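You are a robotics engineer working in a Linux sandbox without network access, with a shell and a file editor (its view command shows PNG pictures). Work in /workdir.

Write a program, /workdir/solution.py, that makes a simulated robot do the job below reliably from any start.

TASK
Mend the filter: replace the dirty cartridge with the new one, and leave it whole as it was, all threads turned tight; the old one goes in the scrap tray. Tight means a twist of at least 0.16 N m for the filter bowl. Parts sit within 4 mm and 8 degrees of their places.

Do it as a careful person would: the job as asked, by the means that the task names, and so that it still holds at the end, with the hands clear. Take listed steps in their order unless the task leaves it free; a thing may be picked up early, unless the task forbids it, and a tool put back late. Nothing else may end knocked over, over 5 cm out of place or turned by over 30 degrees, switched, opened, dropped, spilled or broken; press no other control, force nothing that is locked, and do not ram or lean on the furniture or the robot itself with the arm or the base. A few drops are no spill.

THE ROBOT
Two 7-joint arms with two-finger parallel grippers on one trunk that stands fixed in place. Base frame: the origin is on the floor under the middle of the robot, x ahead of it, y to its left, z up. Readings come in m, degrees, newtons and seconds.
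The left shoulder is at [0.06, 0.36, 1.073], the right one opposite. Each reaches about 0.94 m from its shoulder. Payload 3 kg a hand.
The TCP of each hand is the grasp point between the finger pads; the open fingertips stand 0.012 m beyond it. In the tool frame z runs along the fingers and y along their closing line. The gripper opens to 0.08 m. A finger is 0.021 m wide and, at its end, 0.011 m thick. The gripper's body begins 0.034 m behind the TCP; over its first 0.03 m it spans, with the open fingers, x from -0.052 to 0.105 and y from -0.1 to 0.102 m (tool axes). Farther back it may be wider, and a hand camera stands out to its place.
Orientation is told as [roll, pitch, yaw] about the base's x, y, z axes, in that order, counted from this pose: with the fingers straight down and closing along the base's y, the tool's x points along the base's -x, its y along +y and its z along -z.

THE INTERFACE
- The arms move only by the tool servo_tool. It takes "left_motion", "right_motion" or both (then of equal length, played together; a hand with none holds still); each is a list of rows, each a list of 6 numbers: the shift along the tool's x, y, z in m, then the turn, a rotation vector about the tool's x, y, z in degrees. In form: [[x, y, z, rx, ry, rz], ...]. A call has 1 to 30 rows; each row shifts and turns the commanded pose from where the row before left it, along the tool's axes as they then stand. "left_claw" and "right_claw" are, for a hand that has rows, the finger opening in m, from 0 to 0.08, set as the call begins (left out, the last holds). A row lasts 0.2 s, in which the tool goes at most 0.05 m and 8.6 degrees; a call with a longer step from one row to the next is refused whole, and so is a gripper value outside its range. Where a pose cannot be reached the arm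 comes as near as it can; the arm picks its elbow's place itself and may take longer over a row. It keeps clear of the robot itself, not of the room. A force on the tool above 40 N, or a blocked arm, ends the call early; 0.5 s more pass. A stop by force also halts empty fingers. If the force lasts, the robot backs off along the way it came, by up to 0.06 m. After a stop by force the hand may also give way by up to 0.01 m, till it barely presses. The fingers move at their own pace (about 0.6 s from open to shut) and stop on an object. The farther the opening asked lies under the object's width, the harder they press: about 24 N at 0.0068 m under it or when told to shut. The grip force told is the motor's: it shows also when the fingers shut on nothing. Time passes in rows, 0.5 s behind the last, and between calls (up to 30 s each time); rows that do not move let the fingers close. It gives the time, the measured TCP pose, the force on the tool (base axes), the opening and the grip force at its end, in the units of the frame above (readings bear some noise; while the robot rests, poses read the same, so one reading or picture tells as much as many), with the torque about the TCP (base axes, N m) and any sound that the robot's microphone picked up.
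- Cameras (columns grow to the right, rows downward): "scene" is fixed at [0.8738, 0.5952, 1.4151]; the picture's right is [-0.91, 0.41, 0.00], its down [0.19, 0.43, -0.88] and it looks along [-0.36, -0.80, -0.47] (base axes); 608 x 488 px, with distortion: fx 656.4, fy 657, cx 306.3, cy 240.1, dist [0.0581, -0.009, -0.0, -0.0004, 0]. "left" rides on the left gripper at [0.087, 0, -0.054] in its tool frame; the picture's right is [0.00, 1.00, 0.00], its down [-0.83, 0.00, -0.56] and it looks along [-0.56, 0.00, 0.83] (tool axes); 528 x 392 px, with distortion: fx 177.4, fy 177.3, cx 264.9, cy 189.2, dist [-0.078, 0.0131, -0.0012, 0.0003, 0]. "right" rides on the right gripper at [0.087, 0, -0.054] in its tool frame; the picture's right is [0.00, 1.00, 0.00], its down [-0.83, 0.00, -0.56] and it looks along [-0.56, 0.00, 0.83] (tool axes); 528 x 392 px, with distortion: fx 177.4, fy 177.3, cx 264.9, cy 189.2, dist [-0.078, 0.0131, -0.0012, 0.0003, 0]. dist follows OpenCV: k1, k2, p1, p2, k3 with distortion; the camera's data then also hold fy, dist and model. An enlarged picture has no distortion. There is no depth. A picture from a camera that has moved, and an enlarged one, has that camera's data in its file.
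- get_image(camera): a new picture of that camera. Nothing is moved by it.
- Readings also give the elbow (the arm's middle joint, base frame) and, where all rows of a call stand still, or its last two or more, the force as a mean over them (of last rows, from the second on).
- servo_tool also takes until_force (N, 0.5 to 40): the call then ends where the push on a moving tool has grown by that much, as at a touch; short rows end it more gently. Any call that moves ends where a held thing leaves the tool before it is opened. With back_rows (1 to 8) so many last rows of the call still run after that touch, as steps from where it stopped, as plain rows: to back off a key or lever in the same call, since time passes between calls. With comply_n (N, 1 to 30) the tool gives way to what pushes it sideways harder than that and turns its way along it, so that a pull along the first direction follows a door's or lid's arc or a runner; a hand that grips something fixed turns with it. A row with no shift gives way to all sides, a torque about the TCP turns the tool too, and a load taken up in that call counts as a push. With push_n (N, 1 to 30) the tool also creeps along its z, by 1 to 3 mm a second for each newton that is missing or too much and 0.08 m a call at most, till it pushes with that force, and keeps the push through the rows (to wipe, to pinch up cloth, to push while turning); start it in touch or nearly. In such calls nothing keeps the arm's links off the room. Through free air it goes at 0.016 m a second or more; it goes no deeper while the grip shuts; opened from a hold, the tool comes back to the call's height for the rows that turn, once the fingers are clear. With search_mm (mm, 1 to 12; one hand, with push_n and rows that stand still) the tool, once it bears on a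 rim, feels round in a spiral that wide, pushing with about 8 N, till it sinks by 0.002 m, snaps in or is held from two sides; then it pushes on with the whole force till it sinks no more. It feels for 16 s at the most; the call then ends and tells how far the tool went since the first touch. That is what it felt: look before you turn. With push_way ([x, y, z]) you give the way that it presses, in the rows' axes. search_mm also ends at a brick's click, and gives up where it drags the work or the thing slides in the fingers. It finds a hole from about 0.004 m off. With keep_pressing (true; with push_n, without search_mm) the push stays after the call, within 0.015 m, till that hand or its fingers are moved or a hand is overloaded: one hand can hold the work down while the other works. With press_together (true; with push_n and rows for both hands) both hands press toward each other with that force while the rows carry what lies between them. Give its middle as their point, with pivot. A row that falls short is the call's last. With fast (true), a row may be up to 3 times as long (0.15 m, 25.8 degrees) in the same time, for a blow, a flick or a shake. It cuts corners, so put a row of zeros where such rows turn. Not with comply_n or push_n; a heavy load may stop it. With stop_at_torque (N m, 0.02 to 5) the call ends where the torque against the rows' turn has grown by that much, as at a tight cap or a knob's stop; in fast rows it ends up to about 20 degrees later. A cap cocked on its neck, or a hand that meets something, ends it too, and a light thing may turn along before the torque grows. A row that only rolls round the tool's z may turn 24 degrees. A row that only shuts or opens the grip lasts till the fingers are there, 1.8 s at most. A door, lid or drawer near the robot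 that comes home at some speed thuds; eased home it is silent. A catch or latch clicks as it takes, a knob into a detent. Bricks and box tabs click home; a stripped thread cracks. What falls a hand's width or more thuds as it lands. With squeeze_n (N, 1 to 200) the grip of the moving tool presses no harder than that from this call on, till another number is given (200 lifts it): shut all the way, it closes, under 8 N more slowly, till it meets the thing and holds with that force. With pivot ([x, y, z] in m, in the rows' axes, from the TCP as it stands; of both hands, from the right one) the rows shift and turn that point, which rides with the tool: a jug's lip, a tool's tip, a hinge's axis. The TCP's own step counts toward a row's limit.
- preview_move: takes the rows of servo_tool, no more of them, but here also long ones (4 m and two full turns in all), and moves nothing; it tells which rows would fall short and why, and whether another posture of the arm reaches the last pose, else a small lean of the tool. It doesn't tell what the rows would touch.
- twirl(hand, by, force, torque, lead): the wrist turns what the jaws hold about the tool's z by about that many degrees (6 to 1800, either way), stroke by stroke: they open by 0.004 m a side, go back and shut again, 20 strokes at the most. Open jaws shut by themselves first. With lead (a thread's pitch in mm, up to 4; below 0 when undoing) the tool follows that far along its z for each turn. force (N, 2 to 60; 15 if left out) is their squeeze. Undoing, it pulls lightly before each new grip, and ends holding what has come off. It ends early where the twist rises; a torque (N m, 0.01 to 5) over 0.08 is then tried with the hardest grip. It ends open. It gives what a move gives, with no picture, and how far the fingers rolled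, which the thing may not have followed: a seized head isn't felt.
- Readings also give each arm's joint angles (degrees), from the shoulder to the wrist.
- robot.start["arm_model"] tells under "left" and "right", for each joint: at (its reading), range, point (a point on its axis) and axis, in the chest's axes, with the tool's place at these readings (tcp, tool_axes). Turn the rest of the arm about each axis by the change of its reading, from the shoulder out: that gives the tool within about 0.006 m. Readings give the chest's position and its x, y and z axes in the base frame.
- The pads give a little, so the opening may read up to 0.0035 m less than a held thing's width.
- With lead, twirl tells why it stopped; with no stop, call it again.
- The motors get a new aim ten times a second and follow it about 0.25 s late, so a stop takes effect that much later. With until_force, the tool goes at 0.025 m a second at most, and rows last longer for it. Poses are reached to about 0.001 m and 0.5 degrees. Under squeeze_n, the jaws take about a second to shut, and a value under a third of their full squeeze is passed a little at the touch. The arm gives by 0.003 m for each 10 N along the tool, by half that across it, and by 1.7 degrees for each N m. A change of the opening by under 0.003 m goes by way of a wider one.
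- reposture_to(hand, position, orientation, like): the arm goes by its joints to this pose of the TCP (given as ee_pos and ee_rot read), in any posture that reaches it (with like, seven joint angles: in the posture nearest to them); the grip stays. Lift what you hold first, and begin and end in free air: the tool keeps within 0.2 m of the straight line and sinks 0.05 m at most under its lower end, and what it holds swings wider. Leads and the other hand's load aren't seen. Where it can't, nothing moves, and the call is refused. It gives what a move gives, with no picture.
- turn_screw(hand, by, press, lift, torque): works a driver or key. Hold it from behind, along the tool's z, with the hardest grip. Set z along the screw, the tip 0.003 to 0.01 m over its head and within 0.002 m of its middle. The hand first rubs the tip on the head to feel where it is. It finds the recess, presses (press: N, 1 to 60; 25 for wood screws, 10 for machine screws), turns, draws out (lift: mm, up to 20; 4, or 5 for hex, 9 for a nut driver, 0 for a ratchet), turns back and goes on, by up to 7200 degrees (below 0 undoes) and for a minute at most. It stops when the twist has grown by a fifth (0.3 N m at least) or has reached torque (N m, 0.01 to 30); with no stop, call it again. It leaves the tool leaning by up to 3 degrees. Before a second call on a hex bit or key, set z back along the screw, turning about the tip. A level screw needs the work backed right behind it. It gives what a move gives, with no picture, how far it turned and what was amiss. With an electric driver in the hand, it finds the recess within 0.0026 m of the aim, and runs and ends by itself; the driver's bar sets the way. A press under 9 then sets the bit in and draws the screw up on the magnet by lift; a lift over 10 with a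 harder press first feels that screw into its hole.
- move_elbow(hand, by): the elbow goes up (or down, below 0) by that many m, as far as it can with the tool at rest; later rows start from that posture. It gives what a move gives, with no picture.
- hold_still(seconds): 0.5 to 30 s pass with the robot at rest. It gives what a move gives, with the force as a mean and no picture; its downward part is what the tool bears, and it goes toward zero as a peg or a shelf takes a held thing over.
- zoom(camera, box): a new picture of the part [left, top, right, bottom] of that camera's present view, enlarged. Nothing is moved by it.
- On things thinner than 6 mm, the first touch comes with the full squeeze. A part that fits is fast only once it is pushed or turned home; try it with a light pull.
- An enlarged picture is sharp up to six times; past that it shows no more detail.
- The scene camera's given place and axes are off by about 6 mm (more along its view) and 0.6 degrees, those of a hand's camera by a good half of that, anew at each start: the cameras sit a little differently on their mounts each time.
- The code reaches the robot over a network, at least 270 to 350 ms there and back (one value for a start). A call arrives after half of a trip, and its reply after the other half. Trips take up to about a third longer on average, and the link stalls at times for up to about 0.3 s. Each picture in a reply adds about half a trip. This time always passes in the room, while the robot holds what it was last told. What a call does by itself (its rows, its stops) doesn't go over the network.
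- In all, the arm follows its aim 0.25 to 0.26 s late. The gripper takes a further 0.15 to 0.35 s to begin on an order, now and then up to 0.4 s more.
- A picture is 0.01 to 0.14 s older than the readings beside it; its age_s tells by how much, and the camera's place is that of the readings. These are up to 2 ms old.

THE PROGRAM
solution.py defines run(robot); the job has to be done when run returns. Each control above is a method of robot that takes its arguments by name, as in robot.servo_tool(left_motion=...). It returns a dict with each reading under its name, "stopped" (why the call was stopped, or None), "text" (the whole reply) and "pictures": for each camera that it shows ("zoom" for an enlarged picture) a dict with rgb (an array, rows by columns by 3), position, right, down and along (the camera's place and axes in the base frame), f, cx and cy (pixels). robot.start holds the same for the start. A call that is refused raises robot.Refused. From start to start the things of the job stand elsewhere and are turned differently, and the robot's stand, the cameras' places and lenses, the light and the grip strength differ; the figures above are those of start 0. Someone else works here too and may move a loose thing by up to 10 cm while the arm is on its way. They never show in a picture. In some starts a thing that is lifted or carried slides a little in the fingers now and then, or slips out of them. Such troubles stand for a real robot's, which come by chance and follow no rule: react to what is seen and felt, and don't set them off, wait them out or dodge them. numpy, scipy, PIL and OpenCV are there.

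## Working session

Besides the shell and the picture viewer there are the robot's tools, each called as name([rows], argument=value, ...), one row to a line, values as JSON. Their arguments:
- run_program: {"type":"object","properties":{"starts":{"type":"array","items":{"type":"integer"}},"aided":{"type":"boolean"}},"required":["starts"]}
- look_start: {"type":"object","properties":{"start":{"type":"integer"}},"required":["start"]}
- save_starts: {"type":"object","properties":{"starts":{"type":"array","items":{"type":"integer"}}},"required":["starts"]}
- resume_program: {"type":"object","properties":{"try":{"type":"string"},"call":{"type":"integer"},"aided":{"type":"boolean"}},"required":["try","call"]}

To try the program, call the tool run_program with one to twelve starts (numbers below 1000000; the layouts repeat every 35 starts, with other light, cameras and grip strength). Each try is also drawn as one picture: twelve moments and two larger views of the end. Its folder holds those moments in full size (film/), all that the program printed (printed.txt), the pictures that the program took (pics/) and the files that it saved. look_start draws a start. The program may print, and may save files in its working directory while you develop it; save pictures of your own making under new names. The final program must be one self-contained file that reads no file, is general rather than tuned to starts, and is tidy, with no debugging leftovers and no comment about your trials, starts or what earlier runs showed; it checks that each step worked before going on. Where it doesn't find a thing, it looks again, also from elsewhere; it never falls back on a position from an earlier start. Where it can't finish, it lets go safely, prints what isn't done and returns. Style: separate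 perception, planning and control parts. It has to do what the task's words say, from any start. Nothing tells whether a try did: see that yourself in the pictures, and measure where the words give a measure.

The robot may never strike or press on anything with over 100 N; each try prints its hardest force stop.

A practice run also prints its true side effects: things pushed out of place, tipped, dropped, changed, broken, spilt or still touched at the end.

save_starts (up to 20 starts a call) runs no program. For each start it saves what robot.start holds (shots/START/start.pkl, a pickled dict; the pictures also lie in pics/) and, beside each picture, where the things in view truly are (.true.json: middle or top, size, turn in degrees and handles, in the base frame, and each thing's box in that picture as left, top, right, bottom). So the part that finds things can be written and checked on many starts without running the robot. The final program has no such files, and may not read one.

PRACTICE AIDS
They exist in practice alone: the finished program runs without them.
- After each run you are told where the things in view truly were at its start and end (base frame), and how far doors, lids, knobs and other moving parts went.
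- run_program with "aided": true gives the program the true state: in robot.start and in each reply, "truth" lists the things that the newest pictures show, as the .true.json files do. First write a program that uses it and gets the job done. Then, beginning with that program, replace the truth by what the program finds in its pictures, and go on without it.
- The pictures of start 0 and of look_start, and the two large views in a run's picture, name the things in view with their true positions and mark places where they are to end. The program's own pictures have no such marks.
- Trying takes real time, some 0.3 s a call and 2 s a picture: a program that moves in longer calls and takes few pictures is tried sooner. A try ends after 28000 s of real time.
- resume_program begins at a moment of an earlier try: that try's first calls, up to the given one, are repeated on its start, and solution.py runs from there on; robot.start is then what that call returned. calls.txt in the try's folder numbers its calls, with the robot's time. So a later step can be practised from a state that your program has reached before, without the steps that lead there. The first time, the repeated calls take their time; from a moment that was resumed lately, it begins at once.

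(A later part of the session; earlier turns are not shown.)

```bash
cd /workdir && cat src/b_see.py
```

```text
# ======================================================================================
# Perception
# ======================================================================================

# An edge of a round part at which `colour` ends. A rim lies at one height along the axis, between
# a flat face (1 or -1: the way it looks along the axis) and a wall (1: outer wall, -1: bore).
# An edge with face 0 is the side line of a wall and runs over several heights. Where the face and
# the wall both show, a rim is a crease, at which only the "shade" changes, either way.
Edge = namedtuple("Edge", "colour radius height face wall bore_depth face_hidden", defaults=(1, 0.0, False))

# A round part. `bands` are the heights of its rings of `colour`. Its support is how much of its outline
# a picture bears out, as a share of the `distinct` part of it; from `least_support` on, it counts as seen.
Shape = namedtuple("Shape", "radius length colour bands edges clear least_support distinct", defaults=(1.0,))

CARTRIDGE = Shape(
    radius=0.01545, length=0.044, colour="blue", bands=(-0.020, 0.020), clear=False, least_support=0.62,
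    edges=[edge for end in (1, -1) for edge in (
        Edge("blue", 0.01545, 0.022 * end, end),
        Edge("blue", 0.01545, 0.0175 * end, -end, face_hidden=True),
        Edge("blue", 0.0081, 0.022 * end, end, wall=-1, bore_depth=0.004),
        Edge("shade", 0.01545, 0.022 * end, end),
        Edge("shade", 0.0081, 0.022 * end, end, wall=-1))])
BOWL = Shape(
    radius=0.026, length=0.060, colour="black", bands=(-0.024,), clear=True, least_support=0.55,
    edges=[Edge("black", 0.026, -0.030, -1),
           Edge("black", 0.026, -0.0174, 1),
           Edge("black", 0.0221, -0.030, -1, wall=-1, bore_depth=0.0126),
           Edge("black", 0.0221, -0.0174, 1, wall=-1, bore_depth=0.0126),
           Edge("black", 0.026, np.linspace(-0.028, -0.020, 4), 0),
           Edge("tint", 0.0242, 0.027, 1),
           Edge("tint", 0.0245, np.linspace(-0.010, 0.024, 8), 0)])
FILLED_BOWL = BOWL._replace(least_support=0.57, distinct=0.85, edges=[edge for edge in BOWL.edges if edge.wall > 0])
CLOSED_FILTER = BOWL._replace(clear=False, least_support=0.62,
                              edges=FILLED_BOWL.edges + [edge for edge in CARTRIDGE.edges if edge.colour == "blue"])

SEAT_HEIGHT = 0.060    # middle of the seated cartridge, and of the tight bowl, over the table
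PEG_HEIGHT = 0.054     # top of the peg that the cartridge slips over
WORK_AREA = np.array([0.30, 0.42, 0.0])   # how far from the filter things are looked for
TRAY_HEIGHT = 0.022
TRAY_FLOOR = 0.004
TRAY_RED = 0.55        # log of red over green
FAIR_SUPPORT = 0.70    # needed to believe in a part where none was expected
PLAIN_SUPPORT = 0.76   # a part that is borne out this well needs no further look
EDGE_CONTRAST = {"blue": 0.35, "black": 0.45, "tint": 0.08, "shade": 0.25}
EDGE_WEIGHT = {"blue": 1.0, "black": 1.0, "tint": 0.3, "shade": 0.7}

Tray = namedtuple("Tray", "centre axes half whole")


@dataclass(frozen=True)
class Pose:
    """Middle and axis of a round part, and its support in the picture that showed it."""
    centre: np.ndarray
    axis: np.ndarray
    support: float = 0.0

    @property
    def tilt(self):
        return length(swing(self.axis, UP))

    def extent(self, shape):
        """Half the size of the part along the base's axes."""
        return shape.length / 2 * abs(self.axis) + shape.radius * np.sqrt(np.maximum(1 - self.axis ** 2, 0))


def best_of(*poses):
    return max(filter(None, poses), key=lambda pose: pose.support, default=None)


def is_plain(pose):
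    return bool(pose) and pose.support >= PLAIN_SUPPORT


def mirrored(shape, pose):
    """The pose with the first band in the same place and the rest of the part on its other side."""
    return Pose(pose.centre + 2 * shape.bands[0] * pose.axis, -pose.axis)


class Lens:
    """Where points appear in a camera's picture."""

    def __init__(self, picture, eye, axes):
        self.eye, self.axes = eye, axes
        self.focal = np.array([picture["f"], picture.get("fy", picture["f"])])
        self.middle = np.array([picture["cx"], picture["cy"]])
        self.dist = np.asarray(picture.get("dist", np.zeros(5)), float)
        self.size = np.array(picture["rgb"].shape[1::-1])

    def pixels(self, points):
        local = (points - self.eye) @ self.axes.T
        depth = np.maximum(local[..., 2], 1e-4)
        x, y = local[..., 0] / depth, local[..., 1] / depth
        k1, k2, p1, p2, k3 = self.dist
        r2 = np.minimum(x * x + y * y, 4.0)
        gain = 1 + r2 * (k1 + r2 * (k2 + r2 * k3))
        bent = np.stack([x * gain + 2 * p1 * x * y + p2 * (r2 + 2 * x * x),
                         y * gain + 2 * p2 * x * y + p1 * (r2 + 2 * y * y)], axis=-1)
        return bent * self.focal + self.middle

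    def pixel_size(self, point):
        return length(point - self.eye) / self.focal[0]


def picture_axes(picture):
    return np.array([picture[key] for key in ("right", "down", "along")], float)


class View(Lens):
    """A picture. Its colours are log ratios, so the steps between them don't depend on the light."""

    def __init__(self, picture, eye):
        super().__init__(picture, eye, picture_axes(picture))
        smooth = cv2.GaussianBlur(np.asarray(picture["rgb"], np.float32), (0, 0), 0.7)
        self.layers = cv2.split(smooth)
        red, green, blue = cv2.split(np.log(smooth + 12))
        most, least = np.maximum.reduce([red, green, blue]), np.minimum.reduce([red, green, blue])
        self.colours = {"blue": blue - (red + green) / 2, "red": red - (green + blue) / 2, "tint": green - red,
                        "dark": -(red + green + blue) / 3, "black": -most - 0.7 * (most - least)}

    def sample(self, image, points):
        """The values of an image where the points appear; NaN outside it."""
        pixels = self.pixels(points)
        return ndimage.map_coordinates(image, [pixels[..., 1], pixels[..., 0]], order=1, cval=np.nan)

    def step(self, image, points, normals, gap):
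        return self.sample(image, points - gap * normals) - self.sample(image, points + gap * normals)

    def colour_drop(self, colour, points, normals, gap):
        """How much a colour falls across edge points; 1 is a plain edge."""
        if colour == "shade":
            drop = np.hypot(*(self.step(self.colours[name], points, normals, gap) for name in ("blue", "dark")))
        else:
            drop = self.step(self.colours[colour], points, normals, gap)
        return drop / EDGE_CONTRAST[colour]


def outline(shape, eye, centres, axes, spokes):
    """For each edge of a shape in many poses: colour, points, outward normals and which points show."""
    centre, axis = centres[:, None], axes[:, None]
    toward = eye - centre - dot(eye - centre, axis)[..., None] * axis
    front = unit(toward)
    flank = np.cross(axis, front)
    for edge in shape.edges:
        if edge.face:
            angle, height = (np.arange(spokes)[None] + 0.5) * 2 * np.pi / spokes, edge.height
        else:
            grazing = np.arccos(edge.radius / np.maximum(length(toward), edge.radius))
            angle, height = grazing * np.repeat([1, -1], len(edge.height)), np.tile(edge.height, 2)[:, None]
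        radial = np.cos(angle)[..., None] * front + np.sin(angle)[..., None] * flank
        points = centre + height * axis + edge.radius * radial
        ray = unit(eye - points)
        rise = dot(ray, axis)
        wall_shows, face_shows = edge.wall * dot(ray, radial) > 0, edge.face * rise > 0
        if not edge.face:
            shows = np.ones_like(wall_shows)
        elif edge.colour == "shade":
            shows = wall_shows & face_shows
        elif edge.wall < 0:
            run = (ray - rise[..., None] * axis) / np.where(abs(rise) < 1e-3, 1e-3, rise)[..., None]
            far_end = edge.radius * radial - edge.face * edge.bore_depth * run
            shows = (length(far_end) < edge.radius - 0.001) & (face_shows | shape.clear)
        else:
            shows = (wall_shows & ~face_shows) if edge.face_hidden else (wall_shows != face_shows)
        normals = unit(np.cross(np.cross(axis, radial) if edge.face else axis, ray))
        normals *= np.sign(dot(normals, edge.wall * radial + edge.face * axis))[..., None]
        yield edge.colour, points, normals, shows


def band_cover(view, shape, centres, axis):
    """How well narrow patches of the shape's colour cover its bands, for many places."""
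    span = int(np.clip(0.025 / view.pixel_size(centres.mean(axis=0)), 5, 201)) | 1
    patches = cv2.morphologyEx(view.colours[shape.colour], cv2.MORPH_TOPHAT, np.ones((span, span), np.uint8))
    patches = np.minimum(patches, 1.5 * EDGE_CONTRAST[shape.colour])
    ring = heading(np.arange(0, 360, 45))[:, :2] @ np.linalg.svd(axis[None])[2][1:] * (shape.radius - 0.002)
    return sum(np.nan_to_num(view.sample(patches, centres + height * axis + spoke))
               for height in shape.bands for spoke in ring)


def best_guesses(view, shape, stances, count, spacing):
    """The distinct poses whose outlines match a picture best. A stance is an axis with many places."""
    centres, axes = [], []
    for axis, places in stances:
        places = places.reshape(-1, 3)
        likely = np.argsort(-band_cover(view, shape, places, axis))[:max(400, len(places) // 50)]
        centres.append(places[likely])
        axes.append(np.tile(axis, (len(likely), 1)))
    centres, axes = np.vstack(centres), np.vstack(axes)
    matched, shown = 0, 0
    for colour, points, normals, shows in outline(shape, view.eye, centres, axes, 16):
        drop = np.nan_to_num(view.colour_drop(colour, points, normals, 0.002))
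        matched += np.sum(np.clip(drop, -1, 1) * shows, axis=1)
        shown += np.sum(shows, axis=1)
    score, guesses = matched / shown, []
    while len(guesses) < count and score.max() > 0.25:
        best = score.argmax()
        guesses.append(Pose(centres[best], axes[best], score[best]))
        aside = length(np.cross(centres - centres[best], unit(centres[best] - view.eye)))
        score[(aside < spacing) & (dot(axes, axes[best]) > 0.7)] = 0
    return guesses


def nearest_edges(view, colour, points, normals, window, gap):
    """How far along its normal each outline point is from a fitting edge, and how plain that edge is."""
    shifts = np.linspace(-window, window, 41)
    normals = normals[:, None]
    probes = points[:, None] + shifts[:, None] * normals
    drop = view.colour_drop(colour, probes, normals, 2 * gap)
    change = np.nan_to_num(sum(view.step(layer, probes, normals, gap) ** 2 for layer in view.layers))
    peaks = np.clip(np.nan_to_num(drop), 0, 1) * (change >= ndimage.maximum_filter1d(change, 9, axis=1))
    best = np.argmax(np.minimum(peaks, 0.6) * (1 - 0.6 * abs(shifts / window)), axis=1)
    strength = peaks[np.arange(len(best)), best]
    return shifts[best], np.where(strength > 0.3, strength, 0)


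def fit_pose(view, shape, guess, first_window):
    """Moves a guessed pose until its outline lies on the picture's edges, looking ever less far for them."""
    pixel = view.pixel_size(guess.centre)
    gap, noise = max(0.0003, pixel), max(0.0003, 0.7 * pixel)
    tilt_axes = np.linalg.svd(guess.axis[None])[2][1:]
    prior = np.array([0.03] * 3 + [np.radians(5)] * 2) ** -2.0
    state, pose = np.zeros(5), guess
    for window in np.geomspace(first_window, 2.5 * noise, 6):
        rows, misses, strengths, weights = [], [], [], []
        for colour, points, normals, shows in outline(shape, view.eye, pose.centre[None], pose.axis[None], 48):
            points, normals = points[shows], normals[shows]
            miss, strength = nearest_edges(view, colour, points, normals, window, gap)
            rows.append(np.hstack([normals, np.cross(points - pose.centre, normals) @ tilt_axes.T]))
            misses.append(miss)
            strengths.append(strength)
            weights.append(np.full(len(miss), EDGE_WEIGHT[colour]))
        rows, misses, strengths, weights = map(np.concatenate, (rows, misses, strengths, weights))
        step = np.zeros(5)
        for scale in np.maximum(window / np.arange(1, 5), noise):
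            trust = weights * strengths / (1 + ((misses - rows @ step) / scale) ** 2) ** 2 / (3 * noise) ** 2
            step = np.linalg.solve(rows.T * trust @ rows + np.diag(prior), rows.T * trust @ misses - prior * state)
        state += step
        borne_out = np.average((strengths > 0) & (abs(misses - rows @ step) < 2 * noise), weights=weights)
        pose = Pose(guess.centre + state[:3], turn(np.degrees(state[3:] @ tilt_axes)) @ guess.axis,
                    borne_out / shape.distinct)
    return pose


def match_near(view, shape, expected, reach):
    """The part's pose within a box about the expected one, or None."""
    column, box = lattice(expected.centre, reach * UP, 0.001), lattice(expected.centre, reach, 0.002)
    first, second = 8 * np.linalg.svd(expected.axis[None])[2][1:]
    tilted = [(turn(tilt) @ expected.axis, box) for tilt in (first, -first, second, -second)]
    fits = [fit_pose(view, shape, guess, window)
            for stances, count, window in (([(expected.axis, column)], 2, 0.0015),
                                           ([(expected.axis, box)], 3, 0.002), (tilted, 3, 0.004))
            for guess in best_guesses(view, shape, stances, count, 0.0015)]
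    best = max(fits, key=lambda pose: pose.support - 0.01 * length(swing(pose.axis, expected.axis)), default=None)
    if best is None or best.support < shape.least_support:
        return None
    return replace(best, axis=-best.axis) if shape is CARTRIDGE and best.axis[2] < 0 else best


def resting_stances(shape, foot):
    """Yields sets of ways in which a part may rest near the filter's foot: standing, fallen, propped up."""
    table, on_filter = lattice(foot, WORK_AREA, 0.003), lattice(foot + 0.04 * UP, (0.045, 0.045, 0.012), 0.003)
    propped = [lattice(foot + 0.01 * UP, WORK_AREA, 0.004), on_filter[::2, ::2, ::2] + 0.01 * UP]
    most = 90 if shape is CARTRIDGE else 180
    for tilts, step, floors in (((0,), 360, [table, on_filter]), ((90, 180), 15, [table, on_filter]),
                                ((22, 45, 68, 90, 112, 135, 158), 30, propped)):
        axes = [turn(tilt * level) @ UP for tilt in tilts if tilt <= most
                for level in heading(np.arange(0, 1 if tilt == 180 else 180 if tilt == most else 360, step))]
        yield [(axis, floor + Pose(foot, axis).extent(shape)[2] * UP) for axis in axes for floor in floors]


def pleats_are_brown(view, pose):
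    """Whether a cartridge is the dirty one; None where its pleats don't show."""
    toward = unit(view.eye - pose.centre)
    end = pose.axis if toward @ pose.axis > 0 else -pose.axis
    if toward @ end > 0.96:
        return None
    front = unit(toward - (toward @ end) * end)
    spokes = heading(np.linspace(-45, 45, 9))[:, None, :2] @ np.array([front, np.cross(end, front)])
    pleats = pose.centre + 0.0145 * spokes + np.linspace(-0.012, 0.008, 6)[:, None] * end
    red, dark = view.colours["red"], view.colours["dark"]
    neutral = np.median(red[dark <= np.percentile(dark, 15)])
    return bool(np.median(np.nan_to_num(view.sample(red, pleats))) - min(neutral, 0.2) > 0.24)


def find_tray(view, foot):
    """The largest red rectangle on the table, or None."""
    cells = lattice(foot + TRAY_HEIGHT * UP, WORK_AREA, 0.002)[:, :, 0]
    red = -view.sample(view.colours["tint"], cells)
    labels, count = ndimage.label(np.nan_to_num(red) > TRAY_RED)
    if not count:
        return None
    blob = labels == np.bincount(labels.ravel())[1:].argmax() + 1
    middle, size, angle = cv2.minAreaRect(np.float32(cells[blob][:, :2] * 1000))
    half = np.array(size) / 2000
    if half.min() < 0.02:
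        return None
    cut = np.isnan(red[ndimage.binary_dilation(blob, iterations=2)]).any()
    return Tray(at_height(np.array(middle) / 1000, foot[2] + TRAY_FLOOR), heading(np.array([angle, angle + 90])),
                half, whole=not cut and half.min() > 0.035)


class TableMap:
    """Which parts of the table about the filter have been seen bare."""
    CELL = 0.004

    def __init__(self, foot):
        self.foot = foot
        self.cells = lattice(foot, WORK_AREA, self.CELL)[:, :, 0]
        self.bare = np.zeros(self.cells.shape[:2], bool)
        self.hose_votes = np.zeros(180)

    def add(self, view, rows):
        """Takes in the first so many rows of a picture."""
        blue, red, dark = (view.sample(view.colours[name][:rows], self.cells) for name in ("blue", "red", "dark"))
        seen = np.isfinite(dark)
        near = seen & (apart(self.cells, self.foot) < 0.15)
        if near.any():
            blue, red, dark = (np.nan_to_num(layer - np.median(layer[near])) for layer in (blue, red, dark))
            smooth = np.hypot(*np.gradient(dark)) < 0.08
            self.bare |= seen & smooth & (abs(blue) < 0.08) & (abs(red) < 0.08) & (dark < 0.4)
        hoses = self.foot + 0.016 * UP + np.multiply.outer((-0.052, -0.046, 0.046, 0.052), heading(np.arange(180)))
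        self.hose_votes += np.nan_to_num(view.sample(view.colours["blue"][:rows], hoses)).sum(axis=0)

    def hose_bearing(self):
        """The way in which the filter's two blue hoses stand out from its block."""
        return float(ndimage.uniform_filter1d(self.hose_votes, 9, mode="wrap").argmax())

    def depth_in(self, region):
        return ndimage.distance_transform_edt(np.pad(region, 1))[1:-1, 1:-1] * self.CELL

    def room(self):
        """For each cell of the bare stretch about the filter, the distance to that stretch's edge."""
        room = self.depth_in(self.bare)
        stretches = ndimage.label(room > 0.012)[0]
        return room * np.isin(stretches, stretches[(apart(self.cells, self.foot) < 0.12) & (stretches > 0)])

    def inland(self):
        """For each cell, the distance to the table's outline as far as that has been seen."""
        table = np.uint8(self.room() > 0)
        if table.any():
            cv2.fillConvexPoly(table, cv2.convexHull(cv2.findNonZero(table)), 1)
        return self.depth_in(table)

    def clutter(self):
        """Places on which something stands, or may."""
        return self.cells[::2, ::2][~self.bare[::2, ::2]]


def camera_shift(sightings):
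    """The hand camera's error of place (tool axes) and the true place of a thing that it saw from
    several sides, with the worst miss. A sighting is the tool's axes and where the thing appeared."""
    rows = np.vstack([np.hstack([-axes, np.eye(3)]) for axes, _ in sightings] + [0.05 * np.eye(3, 6)])
    seen = np.concatenate([place for _, place in sightings] + [np.zeros(3)])
    answer = np.linalg.lstsq(rows, seen, rcond=None)[0]
    return answer[:3], answer[3:], abs(rows @ answer - seen)[:-3].max()


class Camera:
    """A camera of the robot; that of a hand rides on its arm."""

    def __init__(self, robot, name, arm=None):
        self.robot, self.name, self.arm = robot, name, arm
        self.shift, self.latest = np.zeros(3), None
        self.picture = robot.get_image(camera=name)["pictures"][name]
        origin, axes = self._carrier()
        self.mount = (self.picture["position"] - origin) @ axes, picture_axes(self.picture) @ axes

    def _carrier(self):
        return (self.arm.position, self.arm.axes) if self.arm else (np.zeros(3), np.eye(3))

    def _view(self, reply, key):
        self.latest = View(reply["pictures"][key], self.lens().eye)
        return self.latest

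    def lens(self):
        origin, axes = self._carrier()
        return Lens(self.picture, origin + axes @ (self.mount[0] + self.shift), self.mount[1] @ axes.T)

    def clear_rows(self):
        """How many rows of the picture are clear of the fingers."""
        lens = self.lens()
        if not self.arm:
            return int(lens.size[1])
        return int(lens.pixels(self.arm.position + self.arm.axes @ [0.016, 0, 0.016])[1])

    def whole(self):
        return self._view(self.robot.get_image(camera=self.name), self.name)

    def zoom(self, low, high):
        return self._view(self.robot.zoom(camera=self.name, box=[int(v) for v in (*low, *high)]), "zoom")

    def sweep(self):
        """Pictures that are sharp enough to search, and together cover what the camera sees."""
        if not self.arm:
            yield self.whole()
            return
        width, rows = self.lens().size[0], self.clear_rows()
        for left in (0.03, 0.40):
            yield self.zoom((left * width, 0), ((left + 0.57) * width, rows))

    def confirm(self, shape, expected, reach):
        """The part's pose in an enlarged picture if it is within reach of the expected one, else None."""
        lens, reach = self.lens(), np.broadcast_to(reach, 3)
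        corners = lens.pixels(expected.centre + CORNERS * (expected.extent(shape) + reach))
        low, high = np.maximum(corners.min(axis=0), 0), np.minimum(corners.max(axis=0), lens.size)
        return match_near(self.zoom(low, high), shape, expected, reach) if np.all(high - low > 12) else None

    def guesses(self, shape, stance_sets):
        """Yields rough poses that are worth a closer look, trying the sets of stances in turn."""
        views = list(self.sweep())
        for stances in stance_sets:
            found = [guess for view in views for guess in best_guesses(view, shape, stances, 4, shape.radius)]
            yield from sorted(found, key=lambda pose: -pose.support)[:5]
```

```bash
cd /workdir && cat src/d_ctl.py; echo ------; cat dbg.py; echo ------; cat drop.py; echo -----; cat cfg.py; echo ----; cat lg.sh; ls runs | tail -40
```

```text
# ======================================================================================
# Control
# ======================================================================================

STILL = [[0.0] * 6]
MOST_ROWS = 30


class Arm:
    """One arm with its gripper. Moves start from the measured pose."""

    def __init__(self, robot, side):
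        self.robot, self.side = robot, side
        self.least_opening = None   # below this, the fingers have lost what they held
        self.read(robot.start)

    def read(self, reply):
        self.position = np.array(reply[self.side + "_ee_pos"], float)
        self.axes = Rotation.from_euler("xyz", reply[self.side + "_ee_rot"], degrees=True).as_matrix() @ TOOL_DOWN
        self.opening = reply[self.side + "_opening"]
        self.twist = reply[self.side + "_ft_torque"][2]
        self.pose = hand_pose(self.side, self.position, self.axes)

    def play(self, rows, opening=None, **options):
        """Runs rows, and tells whether a stop that was asked for cut them short."""
        for first in range(0, len(rows), MOST_ROWS):
            call = {self.side + "_motion": rows[first:first + MOST_ROWS], **options}
            if opening is not None:
                call[self.side + "_claw"] = opening
            reply = self.robot.servo_tool(**call)
            self.read(reply)
            if self.least_opening and self.opening < self.least_opening:
                self.least_opening = None
                raise Setback("the part slipped out of the fingers")
            if reply["stopped"]:
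                if "asked" not in reply["stopped"]:
                    raise Setback(reply["stopped"])
                return True
        return False

    def can_follow(self, waypoints):
        rows = rows_through([self.pose, *waypoints], 0.5, 45)
        try:
            return "fall short" not in self.robot.preview_move(**{self.side + "_motion": rows})["text"]
        except self.robot.Refused:
            return False

    def move(self, target, opening=None):
        step = 0.02 if self.least_opening else 0.035
        self.play(rows_between(self.pose, target, step, 8), opening)
        if length(self.position - target.position) > 0.015:
            raise Setback("the arm fell short of its aim")

    def settle(self, target):
        """Moves to a pose and trims what the joints' friction leaves over."""
        self.move(target)
        for _ in range(3):
            miss = target.position - self.position
            if length(miss[:2]) < 0.0006 and abs(miss[2]) < 0.0015:
                return
            self.move(self.pose.shifted(0.7 * miss))

    def feel(self, waypoints, force, step=0.003):
        """Moves gently through poses, and tells whether a touch stopped it."""
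        return self.play(rows_through([self.pose, *waypoints], step, 8), until_force=force)

    def feel_down(self, depth, force, step=0.003):
        return self.feel([self.pose.shifted(-depth * UP)], force, step)

    def pull_free(self):
        """Pulls lightly at the held part and tells whether it follows; if not, eases off again."""
        start = self.pose
        if not self.feel([start.shifted(0.008 * UP)], 6, 0.002) and self.position[2] > start.position[2] + 0.004:
            return True
        self.move(start)
        return False

    def open(self, opening):
        self.least_opening = None
        self.play(STILL, opening)

    def close_on(self, width):
        self.play(STILL, 0.0)
        if abs(self.opening + 0.002 - width) > 0.005:
            raise Setback("the fingers didn't close on the part")
        self.least_opening = width / 2

    def screw(self, degrees, pitch, **options):
        """Rolls the hand clockwise, as seen from behind it, along a thread."""
        count = int(np.ceil(abs(degrees) / 8))
        return self.play([[0, 0, pitch * degrees / 360 / count, 0, 0, degrees / count]] * count, **options)

    def steady_twist(self):
        """The torque about the vertical, as the mean of a few readings."""
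        readings = []
        for _ in range(4):
            self.read(self.robot.hold_still(seconds=0.5))
            readings.append(self.twist)
        return np.mean(readings)


------


# ---------------- debugging wrapper
import builtins, time, functools, pickle
_LOG=open('log.txt','w');_T={};_CLK=[0,0];_DATA=[]
def _log(*a): builtins.print(f'[{_CLK[1]} {_CLK[0]:.0f}]',*a,file=_LOG,flush=True)
def print(*a): _log('PRINT',*a); builtins.print(*a)
def _f(x):
    if isinstance(x,Pose): return f'P({(x.centre*1000).round(1)} tilt {x.tilt:.1f} hd {bearing(x.axis):.0f} s {x.support:.2f})'
    if isinstance(x,HandPose): return f'H({(x.position*1000).round(1)} yaw {x.yaw:.0f} lean {x.lean[:2].round(1)})'
    if isinstance(x,Shape): return 'CART' if x is CARTRIDGE else 'BOWL' if x is BOWL else 'FULL' if x is FILLED_BOWL else 'FILT'
    if isinstance(x,Option): return f'O({x.handicap:.1f} {_f(x.hand)} {x.opening:.3f})'
    if isinstance(x,Spot): return f'S({x.place[:2].round(3)} {x.handicap:.1f})'
    if isinstance(x,Part): return x.name
    if isinstance(x,Tray): return f'Tray({x.centre.round(3)} {x.half.round(3)} {x.whole})'
    if isinstance(x,np.ndarray): return str(x.round(4)) if x.size<10 else 'arr'
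    if isinstance(x,(list,tuple)): return '['+(','.join(_f(y) for y in x) if len(x)<6 else f'..{len(x)}')+']'
    if isinstance(x,(float,np.floating)): return f'{x:.4f}'
    if isinstance(x,(int,str,bool,np.bool_)) or x is None: return str(x)
    return type(x).__name__
def _tr():
    return ' '.join(f"{n[:6]}{np.round(np.array(_T[n]['centre'])*1000).astype(int)}t{_T[n]['tilt']}y{_T[n]['yaw']:.0f}" for n in ('filter bowl','dirty cartridge','cartridge') if n in _T)
def _wrap(owner,name,pre=False,truth=False):
    fn=getattr(owner,name) if owner else globals()[name]
    @functools.wraps(fn)
    def w(*a,**k):
        args=' '.join(_f(x) for x in (a[1:] if owner else a))
        if pre:_log('>>',name,args,_tr() if truth else '')
        r=fn(*a,**k)
        if not pre:_log('  ',name,args,'->',_f(r),_tr() if truth else '', (_f(a[0].pose)+f' op {a[0].opening}') if owner is Arm else '')
        return r
    if owner:setattr(owner,name,w)
    else:globals()[name]=w
for _n in 'move_aside take_off_bowl scrap_old seat_new put_on_bowl tighten_bowl review make_safe calibrate put_aside'.split(): _wrap(Job,_n,True,True)
for _n in 'choose lower_onto_filter search'.split(): _wrap(Job,_n)
for _n in 'settle feel pull_free close_on screw steady_twist'.split(): _wrap(Arm,_n)
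_wrap(None,'match_near',truth=True)
for _n in 'find_tray pleats_are_brown'.split(): _wrap(None,_n)
_cs=camera_shift
def camera_shift(s):
    r=_cs(s);_log('   camera_shift',_f(r));return r
_wrap(Scene,'free_spots')
class _Spy:
    def __init__(s,r): s._r=r;s.start=r.start;s.Refused=r.Refused;s._note(r.start)
    def _note(s,r):
        _CLK[0]=r.get('clock',_CLK[0])
        for t in r.get('truth',[]):
            if 'centre' in t:_T[t['name']]=t
    def __getattr__(s,n):
        def f(**k):
            r=getattr(s._r,n)(**k);_CLK[1]+=1;s._note(r)
            e=[l for l in r['text'].split('\n') if l and not l.startswith(('left_','right_','chest','clock')) and 'allow' not in l and 'as much as was asked' not in l and 'has an f' not in l and 'every row is in' not in l]
            if e and n not in('zoom','get_image'):_log('     TEXT',n,str(e)[:260])
            return r
        return f
_mn=match_near
def match_near(view,shape,expected,reach):
    r=_mn(view,shape,expected,reach)
    _DATA.append(dict(call=_CLK[1],pic=view._pic,eye=view.eye,shape=_f(shape),expected=(expected.centre,expected.axis),reach=reach,result=r and (r.centre,r.axis,r.support),truth={k:dict(v) for k,v in _T.items()}))
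    return r
_vi=View.__init__
def _vinit(s,picture,eye): _vi(s,picture,eye);s._pic=picture
View.__init__=_vinit
_cv=Camera._view
def _cview(s,reply,key):
    v=_cv(s,reply,key);d=length(v.eye-s._carrier()[1]@s.shift-v._pic['position'])
    if d>0.0035:_log('     CREEP',round(d*1000,1))
    return v
Camera._view=_cview
_run=run;_JOB=[]
_ji=Job.__init__
def _jinit(s,r): _ji(s,r);_JOB.append(s)
Job.__init__=_jinit
def run(robot):
    try: _run(_Spy(robot))
    finally:
        _log('END',_tr());pickle.dump(_DATA,open('fits.pkl','wb'))
        if _JOB and _JOB[0].table:
            t=_JOB[0].table;_log('hose',t.hose_bearing());pickle.dump(t.__dict__,open('table.pkl','wb'));cv2.imwrite('tablemap.png',cv2.resize((t.bare*230).astype(np.uint8)[::-1,::-1],None,fx=3,fy=3,interpolation=0))
------

# ---------------- practice harness: drop the carried part on purpose
class _Drop:
    def __init__(s,job):
        st=job.robot.start;s.rng=np.random.default_rng([int(abs(st['left_ee_pos'][0])*1e4),int(abs(st['right_ee_pos'][1])*1e4),int(st['pictures']['scene']['rgb'][:9,:9].sum()),SALT])
        s.lift=int(s.rng.choice(LIFTS));s.n=0;s.done=False
_ji2=Job.__init__
def _ji3(s,r): _ji2(s,r);s._d=_Drop(s)
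Job.__init__=_ji3
_tv=Job.travel
def _travel(s,target,opening=None):
    d=s._d
    if s.held and not d.done and s.held is [s.bowl,s.old,s.new,s.bowl][d.lift] and (d.lift!=3 or s.is_seated(s.new)):
        d.done=True;s.rise(target);h=s.arm.pose;u=d.rng.choice([0,1,d.rng.random(),d.rng.random()])
        pos=h.position+u*(at_height(target.position,h.position[2])-h.position)
        lean=d.rng.uniform(4,MAXLEAN)*unit(outward(s.arm.side,pos)*d.rng.uniform(-0.3,1)+heading(np.array(d.rng.uniform(0,360)))*0.8)
        hand=HandPose(pos+0.01*UP,h.yaw,lean)
        if not s.arm.can_follow([hand]): hand=leant_to_reach(s.arm.side,pos,h.yaw)
        s.arm.move(hand);_log('DROP',s.held.name,_f(hand),u)
        s.arm.least_opening=None;s.arm.play(STILL*4,0.08);s.arm.play(STILL,0.0)
        raise Setback('dropped on purpose')
    return _tv(s,target,opening)
Job.travel=_travel
-----
SALT=3;LIFTS=[0,0,1,2,2,2,3,3];MAXLEAN=30
----
#!/bin/sh
# lg.sh RUN from-pattern nlines
cat runs/$1/log.txt | grep -v "settle\|camera_shift\|find_tray\|pleats" | grep -v "match_near.*-> None" | sed -n "/$2/,\$p" | head -${3:-50} | sed 's/match_near View//; s/  */ /g' | cut -c1-${4:-270}
023_start19
023_start23
023_start25
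024_start70
024_start71
024_start72
024_start73
024_start74
024_start75
024_start76
024_start77
024_start78
024_start79
024_start80
024_start81
025_start23
026_start80
026_start82
026_start83
026_start84
026_start85
026_start86
026_start87
026_start88
026_start89
026_start90
026_start91
026_start92
027_start100
027_start101
027_start102
027_start103
027_start104
027_start93
027_start94
027_start95
027_start96
027_start97
027_start98
027_start99
```

```bash
cd /workdir && grep -n "DROP" runs/027_start100/log.txt; sed -n '/DROP/,$p' runs/027_start100/log.txt | grep -v "settle\|camera_shift\|find_tray\|pleats" | head -60 | sed 's/match_near View//; s/  */ /g' | cut -c1-260
```

```text
46:[58 134] DROP bowl H([684.2 146.8 996.6] yaw 22 lean [-8.6 11.5]) 1.0
[58 134] DROP bowl H([684.2 146.8 996.6] yaw 22 lean [-8.6 11.5]) 1.0
[59 136] TEXT servo_tool ['heard: thud']
[60 138] PRINT Setback: dropped on purpose.
[60 138] >> make_safe filter[573 208 876]t92y139 dirty [740 35 910]t0y-90 cartri[760 200 872]t0y111
[62 139] >> review [bowl,dirty cartridge,new cartridge] filter[573 208 876]t92y139 dirty [740 35 910]t0y-90 cartri[760 200 872]t0y111
[65 141] BOWL P([683.5 145. 993.8] tilt 14.6 hd 38 s 0.94) [0.014 0.014 0.014] -> None filter[573 208 876]t92y139 dirty [740 35 910]t0y-90 cartri[760 200 872]t0y111 
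[66 141] CART P([739.9 34.7 909.4] tilt 0.0 hd 0 s 0.00) [0.014 0.014 0.014] -> P([740.3 35. 909.2] tilt 0.5 hd 27 s 1.00) filter[573 208 876]t92y139 dirty [740 35 910]t0y-90 cartri[760 200 872]t0y111 
[67 141] CART P([761.2 199.7 869.3] tilt 0.8 hd 44 s 0.99) [0.014 0.014 0.014] -> P([761.1 200.6 870.5] tilt 0.5 hd 49 s 1.00) filter[573 208 876]t92y139 dirty [740 35 910]t0y-90 cartri[760 200 872]t0y111 
[70 141] BOWL P([769.9 412.7 879.4] tilt 0.0 hd 0 s 0.36) [0.006 0.006 0.006] -> None filter[573 208 876]t92y139 dirty [740 35 910]t0y-90 cartri[760 200 872]t0y111 
[71 141] BOWL P([772.9 22.7 879.4] tilt 0.0 hd 0 s 0.27) [0.006 0.006 0.006] -> None filter[573 208 876]t92y139 dirty [740 35 910]t0y-90 cartri[760 200 872]t0y111 
[72 141] BOWL P([700.9 235.7 879.4] tilt 0.0 hd 0 s 0.26) [0.006 0.006 0.006] -> None filter[573 208 876]t92y139 dirty [740 35 910]t0y-90 cartri[760 200 872]t0y111 
[73 141] BOWL P([559.9 280.7 879.4] tilt 0.0 hd 0 s 0.26) [0.006 0.006 0.006] -> None filter[573 208 876]t92y139 dirty [740 35 910]t0y-90 cartri[760 200 872]t0y111 
[74 141] BOWL P([772.9 22.7 879.4] tilt 0.0 hd 0 s 0.26) [0.006 0.006 0.006] -> None filter[573 208 876]t92y139 dirty [740 35 910]t0y-90 cartri[760 200 872]t0y111 
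[75 141] BOWL P([697.9 241.7 875.4] tilt 90.0 hd -30 s 0.49) [0.006 0.006 0.006] -> None filter[573 208 876]t92y139 dirty [740 35 910]t0y-90 cartri[760 200 872]t0y111 
[76 141] BOWL P([571.9 211.7 875.4] tilt 90.0 hd -135 s 0.46) [0.006 0.006 0.006] -> P([572.6 208.9 875.7] tilt 91.5 hd -131 s 0.60) filter[573 208 876]t92y139 dirty [740 35 910]t0y-90 cartri[760 200 872]t0y111 
[77 141] BOWL P([604.3 245. 876.9] tilt 88.5 hd 49 s 0.00) [0.004 0.004 0.004] -> None filter[573 208 876]t92y139 dirty [740 35 910]t0y-90 cartri[760 200 872]t0y111 
[78 141] BOWL P([754.9 412.7 875.4] tilt 90.0 hd 180 s 0.45) [0.006 0.006 0.006] -> None filter[573 208 876]t92y139 dirty [740 35 910]t0y-90 cartri[760 200 872]t0y111 
[79 141] BOWL P([718.9 58.7 921.4] tilt 90.0 hd 90 s 0.45) [0.006 0.006 0.006] -> None filter[573 208 876]t92y139 dirty [740 35 910]t0y-90 cartri[760 200 872]t0y111 
[80 141] BOWL P([718.9 58.7 921.4] tilt 90.0 hd 90 s 0.43) [0.006 0.006 0.006] -> None filter[573 208 876]t92y139 dirty [740 35 910]t0y-90 cartri[760 200 872]t0y111 
[81 141] BOWL P([755.9 386.7 899. ] tilt 45.0 hd 90 s 0.62) [0.006 0.006 0.006] -> P([756.6 389.1 896.3] tilt 45.2 hd 90 s 0.60) filter[573 208 876]t92y139 dirty [740 35 910]t0y-90 cartri[760 200 872]t0y111 
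[82 141] BOWL P([571.9 194.7 899. ] tilt 135.0 hd -150 s 0.59) [0.006 0.006 0.006] -> None filter[573 208 876]t92y139 dirty [740 35 910]t0y-90 cartri[760 200 872]t0y111 
[83 141] FULL P([747.9 46.7 899. ] tilt 135.0 hd -0 s 0.59) [0.006 0.006 0.006] -> None filter[573 208 876]t92y139 dirty [740 35 910]t0y-90 cartri[760 200 872]t0y111 
[84 141] FULL P([747.9 46.7 899. ] tilt 135.0 hd -0 s 0.59) [0.006 0.006 0.006] -> None filter[573 208 876]t92y139 dirty [740 35 910]t0y-90 cartri[760 200 872]t0y111 
[85 141] BOWL P([679.9 218.7 899. ] tilt 45.0 hd -150 s 0.55) [0.006 0.006 0.006] -> None filter[573 208 876]t92y139 dirty [740 35 910]t0y-90 cartri[760 200 872]t0y111 
[85 141] search bowl -> None 
[88 209] BOWL P([683.5 145. 993.8] tilt 14.6 hd 38 s 0.94) [0.014 0.014 0.014] -> None filter[573 208 876]t92y139 dirty [740 35 910]t0y-90 cartri[760 200 872]t0y111 
[91 209] FULL P([730.9 25.7 907.4] tilt 0.0 hd 0 s 0.36) [0.006 0.006 0.006] -> None filter[573 208 876]t92y139 dirty [740 35 910]t0y-90 cartri[760 200 872]t0y111 
[92 209] FULL P([730.9 25.7 907.4] tilt 0.0 hd 0 s 0.34) [0.006 0.006 0.006] -> None filter[573 208 876]t92y139 dirty [740 35 910]t0y-90 cartri[760 200 872]t0y111 
[93 209] BOWL P([691.9 25.7 879.4] tilt 0.0 hd 0 s 0.26) [0.006 0.006 0.006] -> None filter[573 208 876]t92y139 dirty [740 35 910]t0y-90 cartri[760 200 872]t0y111 
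[94 209] BOWL P([691.9 25.7 875.4] tilt 90.0 hd -105 s 0.38) [0.006 0.006 0.006] -> None filter[573 208 876]t92y139 dirty [740 35 910]t0y-90 cartri[760 200 872]t0y111 
[95 209] BOWL P([691.9 25.7 875.4] tilt 90.0 hd -105 s 0.37) [0.006 0.006 0.006] -> None filter[573 208 876]t92y139 dirty [740 35 910]t0y-90 cartri[760 200 872]t0y111 
[96 209] BOWL P([703.9 67.7 919.4] tilt 180.0 hd -90 s 0.37) [0.006 0.006 0.006] -> None filter[573 208 876]t92y139 dirty [740 35 910]t0y-90 cartri[760 200 872]t0y111 
[97 209] BOWL P([649.9 22.7 875.4] tilt 90.0 hd 165 s 0.37) [0.006 0.006 0.006] -> None filter[573 208 876]t92y139 dirty [740 35 910]t0y-90 cartri[760 200 872]t0y111 
[98 209] BOWL P([709.9 34.7 909.4] tilt 90.0 hd 165 s 0.37) [0.006 0.006 0.006] -> None filter[573 208 876]t92y139 dirty [740 35 910]t0y-90 cartri[760 200 872]t0y111 
[99 209] BOWL P([730.9 79.7 942.9] tilt 158.0 hd -60 s 0.51) [0.006 0.006 0.006] -> None filter[573 208 876]t92y139 dirty [740 35 910]t0y-90 cartri[760 200 872]t0y111 
[100 209] BOWL P([742.9 67.7 942.9] tilt 158.0 hd -60 s 0.50) [0.006 0.006 0.006] -> None filter[573 208 876]t92y139 dirty [740 35 910]t0y-90 cartri[760 200 872]t0y111 
[101 209] BOWL P([719.9 46.7 896.9] tilt 158.0 hd -60 s 0.44) [0.006 0.006 0.006] -> None filter[573 208 876]t92y139 dirty [740 35 910]t0y-90 cartri[760 200 872]t0y111 
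[102 209] BOWL P([719.9 46.7 896.9] tilt 158.0 hd -60 s 0.43) [0.006 0.006 0.006] -> None filter[573 208 876]t92y139 dirty [740 35 910]t0y-90 cartri[760 200 872]t0y111 
[103 209] BOWL P([747.9 14.7 896.9] tilt 158.0 hd -90 s 0.41) [0.006 0.006 0.006] -> None filter[573 208 876]t92y139 dirty [740 35 910]t0y-90 cartri[760 200 872]t0y111 
[103 209] search bowl -> None 
[106 272] BOWL P([683.5 145. 993.8] tilt 14.6 hd 38 s 0.94) [0.014 0.014 0.014] -> None filter[573 208 876]t92y139 dirty [740 35 910]t0y-90 cartri[760 200 872]t0y111 
[109 272] BOWL P([646.9 235.7 879.4] tilt 0.0 hd 0 s 0.48) [0.006 0.006 0.006] -> None filter[573 208 876]t92y139 dirty [740 35 910]t0y-90 cartri[760 200 872]t0y111 
[110 272] BOWL P([706.9 238.7 879.4] tilt 0.0 hd 0 s 0.35) [0.006 0.006 0.006] -> None filter[573 208 876]t92y139 dirty [740 35 910]t0y-90 cartri[760 200 872]t0y111 
[111 272] BOWL P([748.9 19.7 913.4] tilt 0.0 hd 0 s 0.32) [0.006 0.006 0.006] -> None filter[573 208 876]t92y139 dirty [740 35 910]t0y-90 cartri[760 200 872]t0y111 
[112 272] FULL P([745.9 22.7 922.4] tilt 0.0 hd 0 s 0.31) [0.006 0.006 0.006] -> None filter[573 208 876]t92y139 dirty [740 35 910]t0y-90 cartri[760 200 872]t0y111 
[113 272] BOWL P([745.9 208.7 879.4] tilt 0.0 hd 0 s 0.30) [0.006 0.006 0.006] -> None filter[573 208 876]t92y139 dirty [740 35 910]t0y-90 cartri[760 200 872]t0y111 
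[114 272] BOWL P([571.9 211.7 875.4] tilt 90.0 hd -135 s 0.80) [0.006 0.006 0.006] -> P([573.1 209.1 876.8] tilt 92.0 hd -131 s 0.91) filter[573 208 876]t92y139 dirty [740 35 910]t0y-90 cartri[760 200 872]t0y111 
[115 272] BOWL P([604.6 245.2 878.5] tilt 88.0 hd 49 s 0.00) [0.004 0.004 0.004] -> P([604.6 244.4 878.9] tilt 88.0 hd 49 s 0.81) filter[573 208 876]t92y139 dirty [740 35 910]t0y-90 cartri[760 200 872]t0y111 
[115 272] search bowl -> P([573.1 209.1 876.8] tilt 92.0 hd -131 s 0.91) 
[115 272] >> move_aside bowl filter[573 208 876]t92y139 dirty [740 35 910]t0y-90 cartri[760 200 872]t0y111
[116 272] choose [..782] -> O(2.4 H([569.5 203.6 880.3] yaw 46 lean [26.1 -3.9]) 0.070) 
[119 303] BOWL P([573.1 209.1 876.8] tilt 92.0 hd -131 s 0.91) [0.016 0.016 0.016] -> None filter[573 208 876]t92y139 dirty [740 35 910]t0y-90 cartri[760 200 872]t0y111 
[119 303] PRINT Setback: the bowl is no longer where it was.
[119 303] >> make_safe filter[573 208 876]t92y139 dirty [740 35 910]t0y-90 cartri[760 200 872]t0y111
[120 306] >> review [bowl,dirty cartridge,new cartridge] filter[573 208 876]t92y139 dirty [740 35 910]t0y-90 cartri[760 200 872]t0y111
[123 309] CART P([740.3 35. 909.2] tilt 0.5 hd 27 s 1.00) [0.014 0.014 0.014] -> P([740.3 35.1 909. ] tilt 0.5 hd 25 s 0.99) filter[573 208 876]t92y139 dirty [740 35 910]t0y-90 cartri[760 200 872]t0y111 
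[124 309] CART P([761.1 200.6 870.5] tilt 0.5 hd 49 s 1.00) [0.014 0.014 0.014] -> P([761.1 200.7 870.4] tilt 0.6 hd 47 s 0.99) filter[573 208 876]t92y139 dirty [740 35 910]t0y-90 cartri[760 200 872]t0y111 
[127 309] BOWL P([769.9 412.7 879.4] tilt 0.0 hd 0 s 0.33) [0.006 0.006 0.006] -> None filter[573 208 876]t92y139 dirty [740 35 910]t0y-90 cartri[760 200 872]t0y111 
[128 309] BOWL P([559.9 280.7 879.4] tilt 0.0 hd 0 s 0.27) [0.006 0.006 0.006] -> None filter[573 208 876]t92y139 dirty [740 35 910]t0y-90 cartri[760 200 872]t0y111 
[129 309] BOWL P([700.9 235.7 879.4] tilt 0.0 hd 0 s 0.26) [0.006 0.006 0.006] -> None filter[573 208 876]t92y139 dirty [740 35 910]t0y-90 cartri[760 200 872]t0y111 
```

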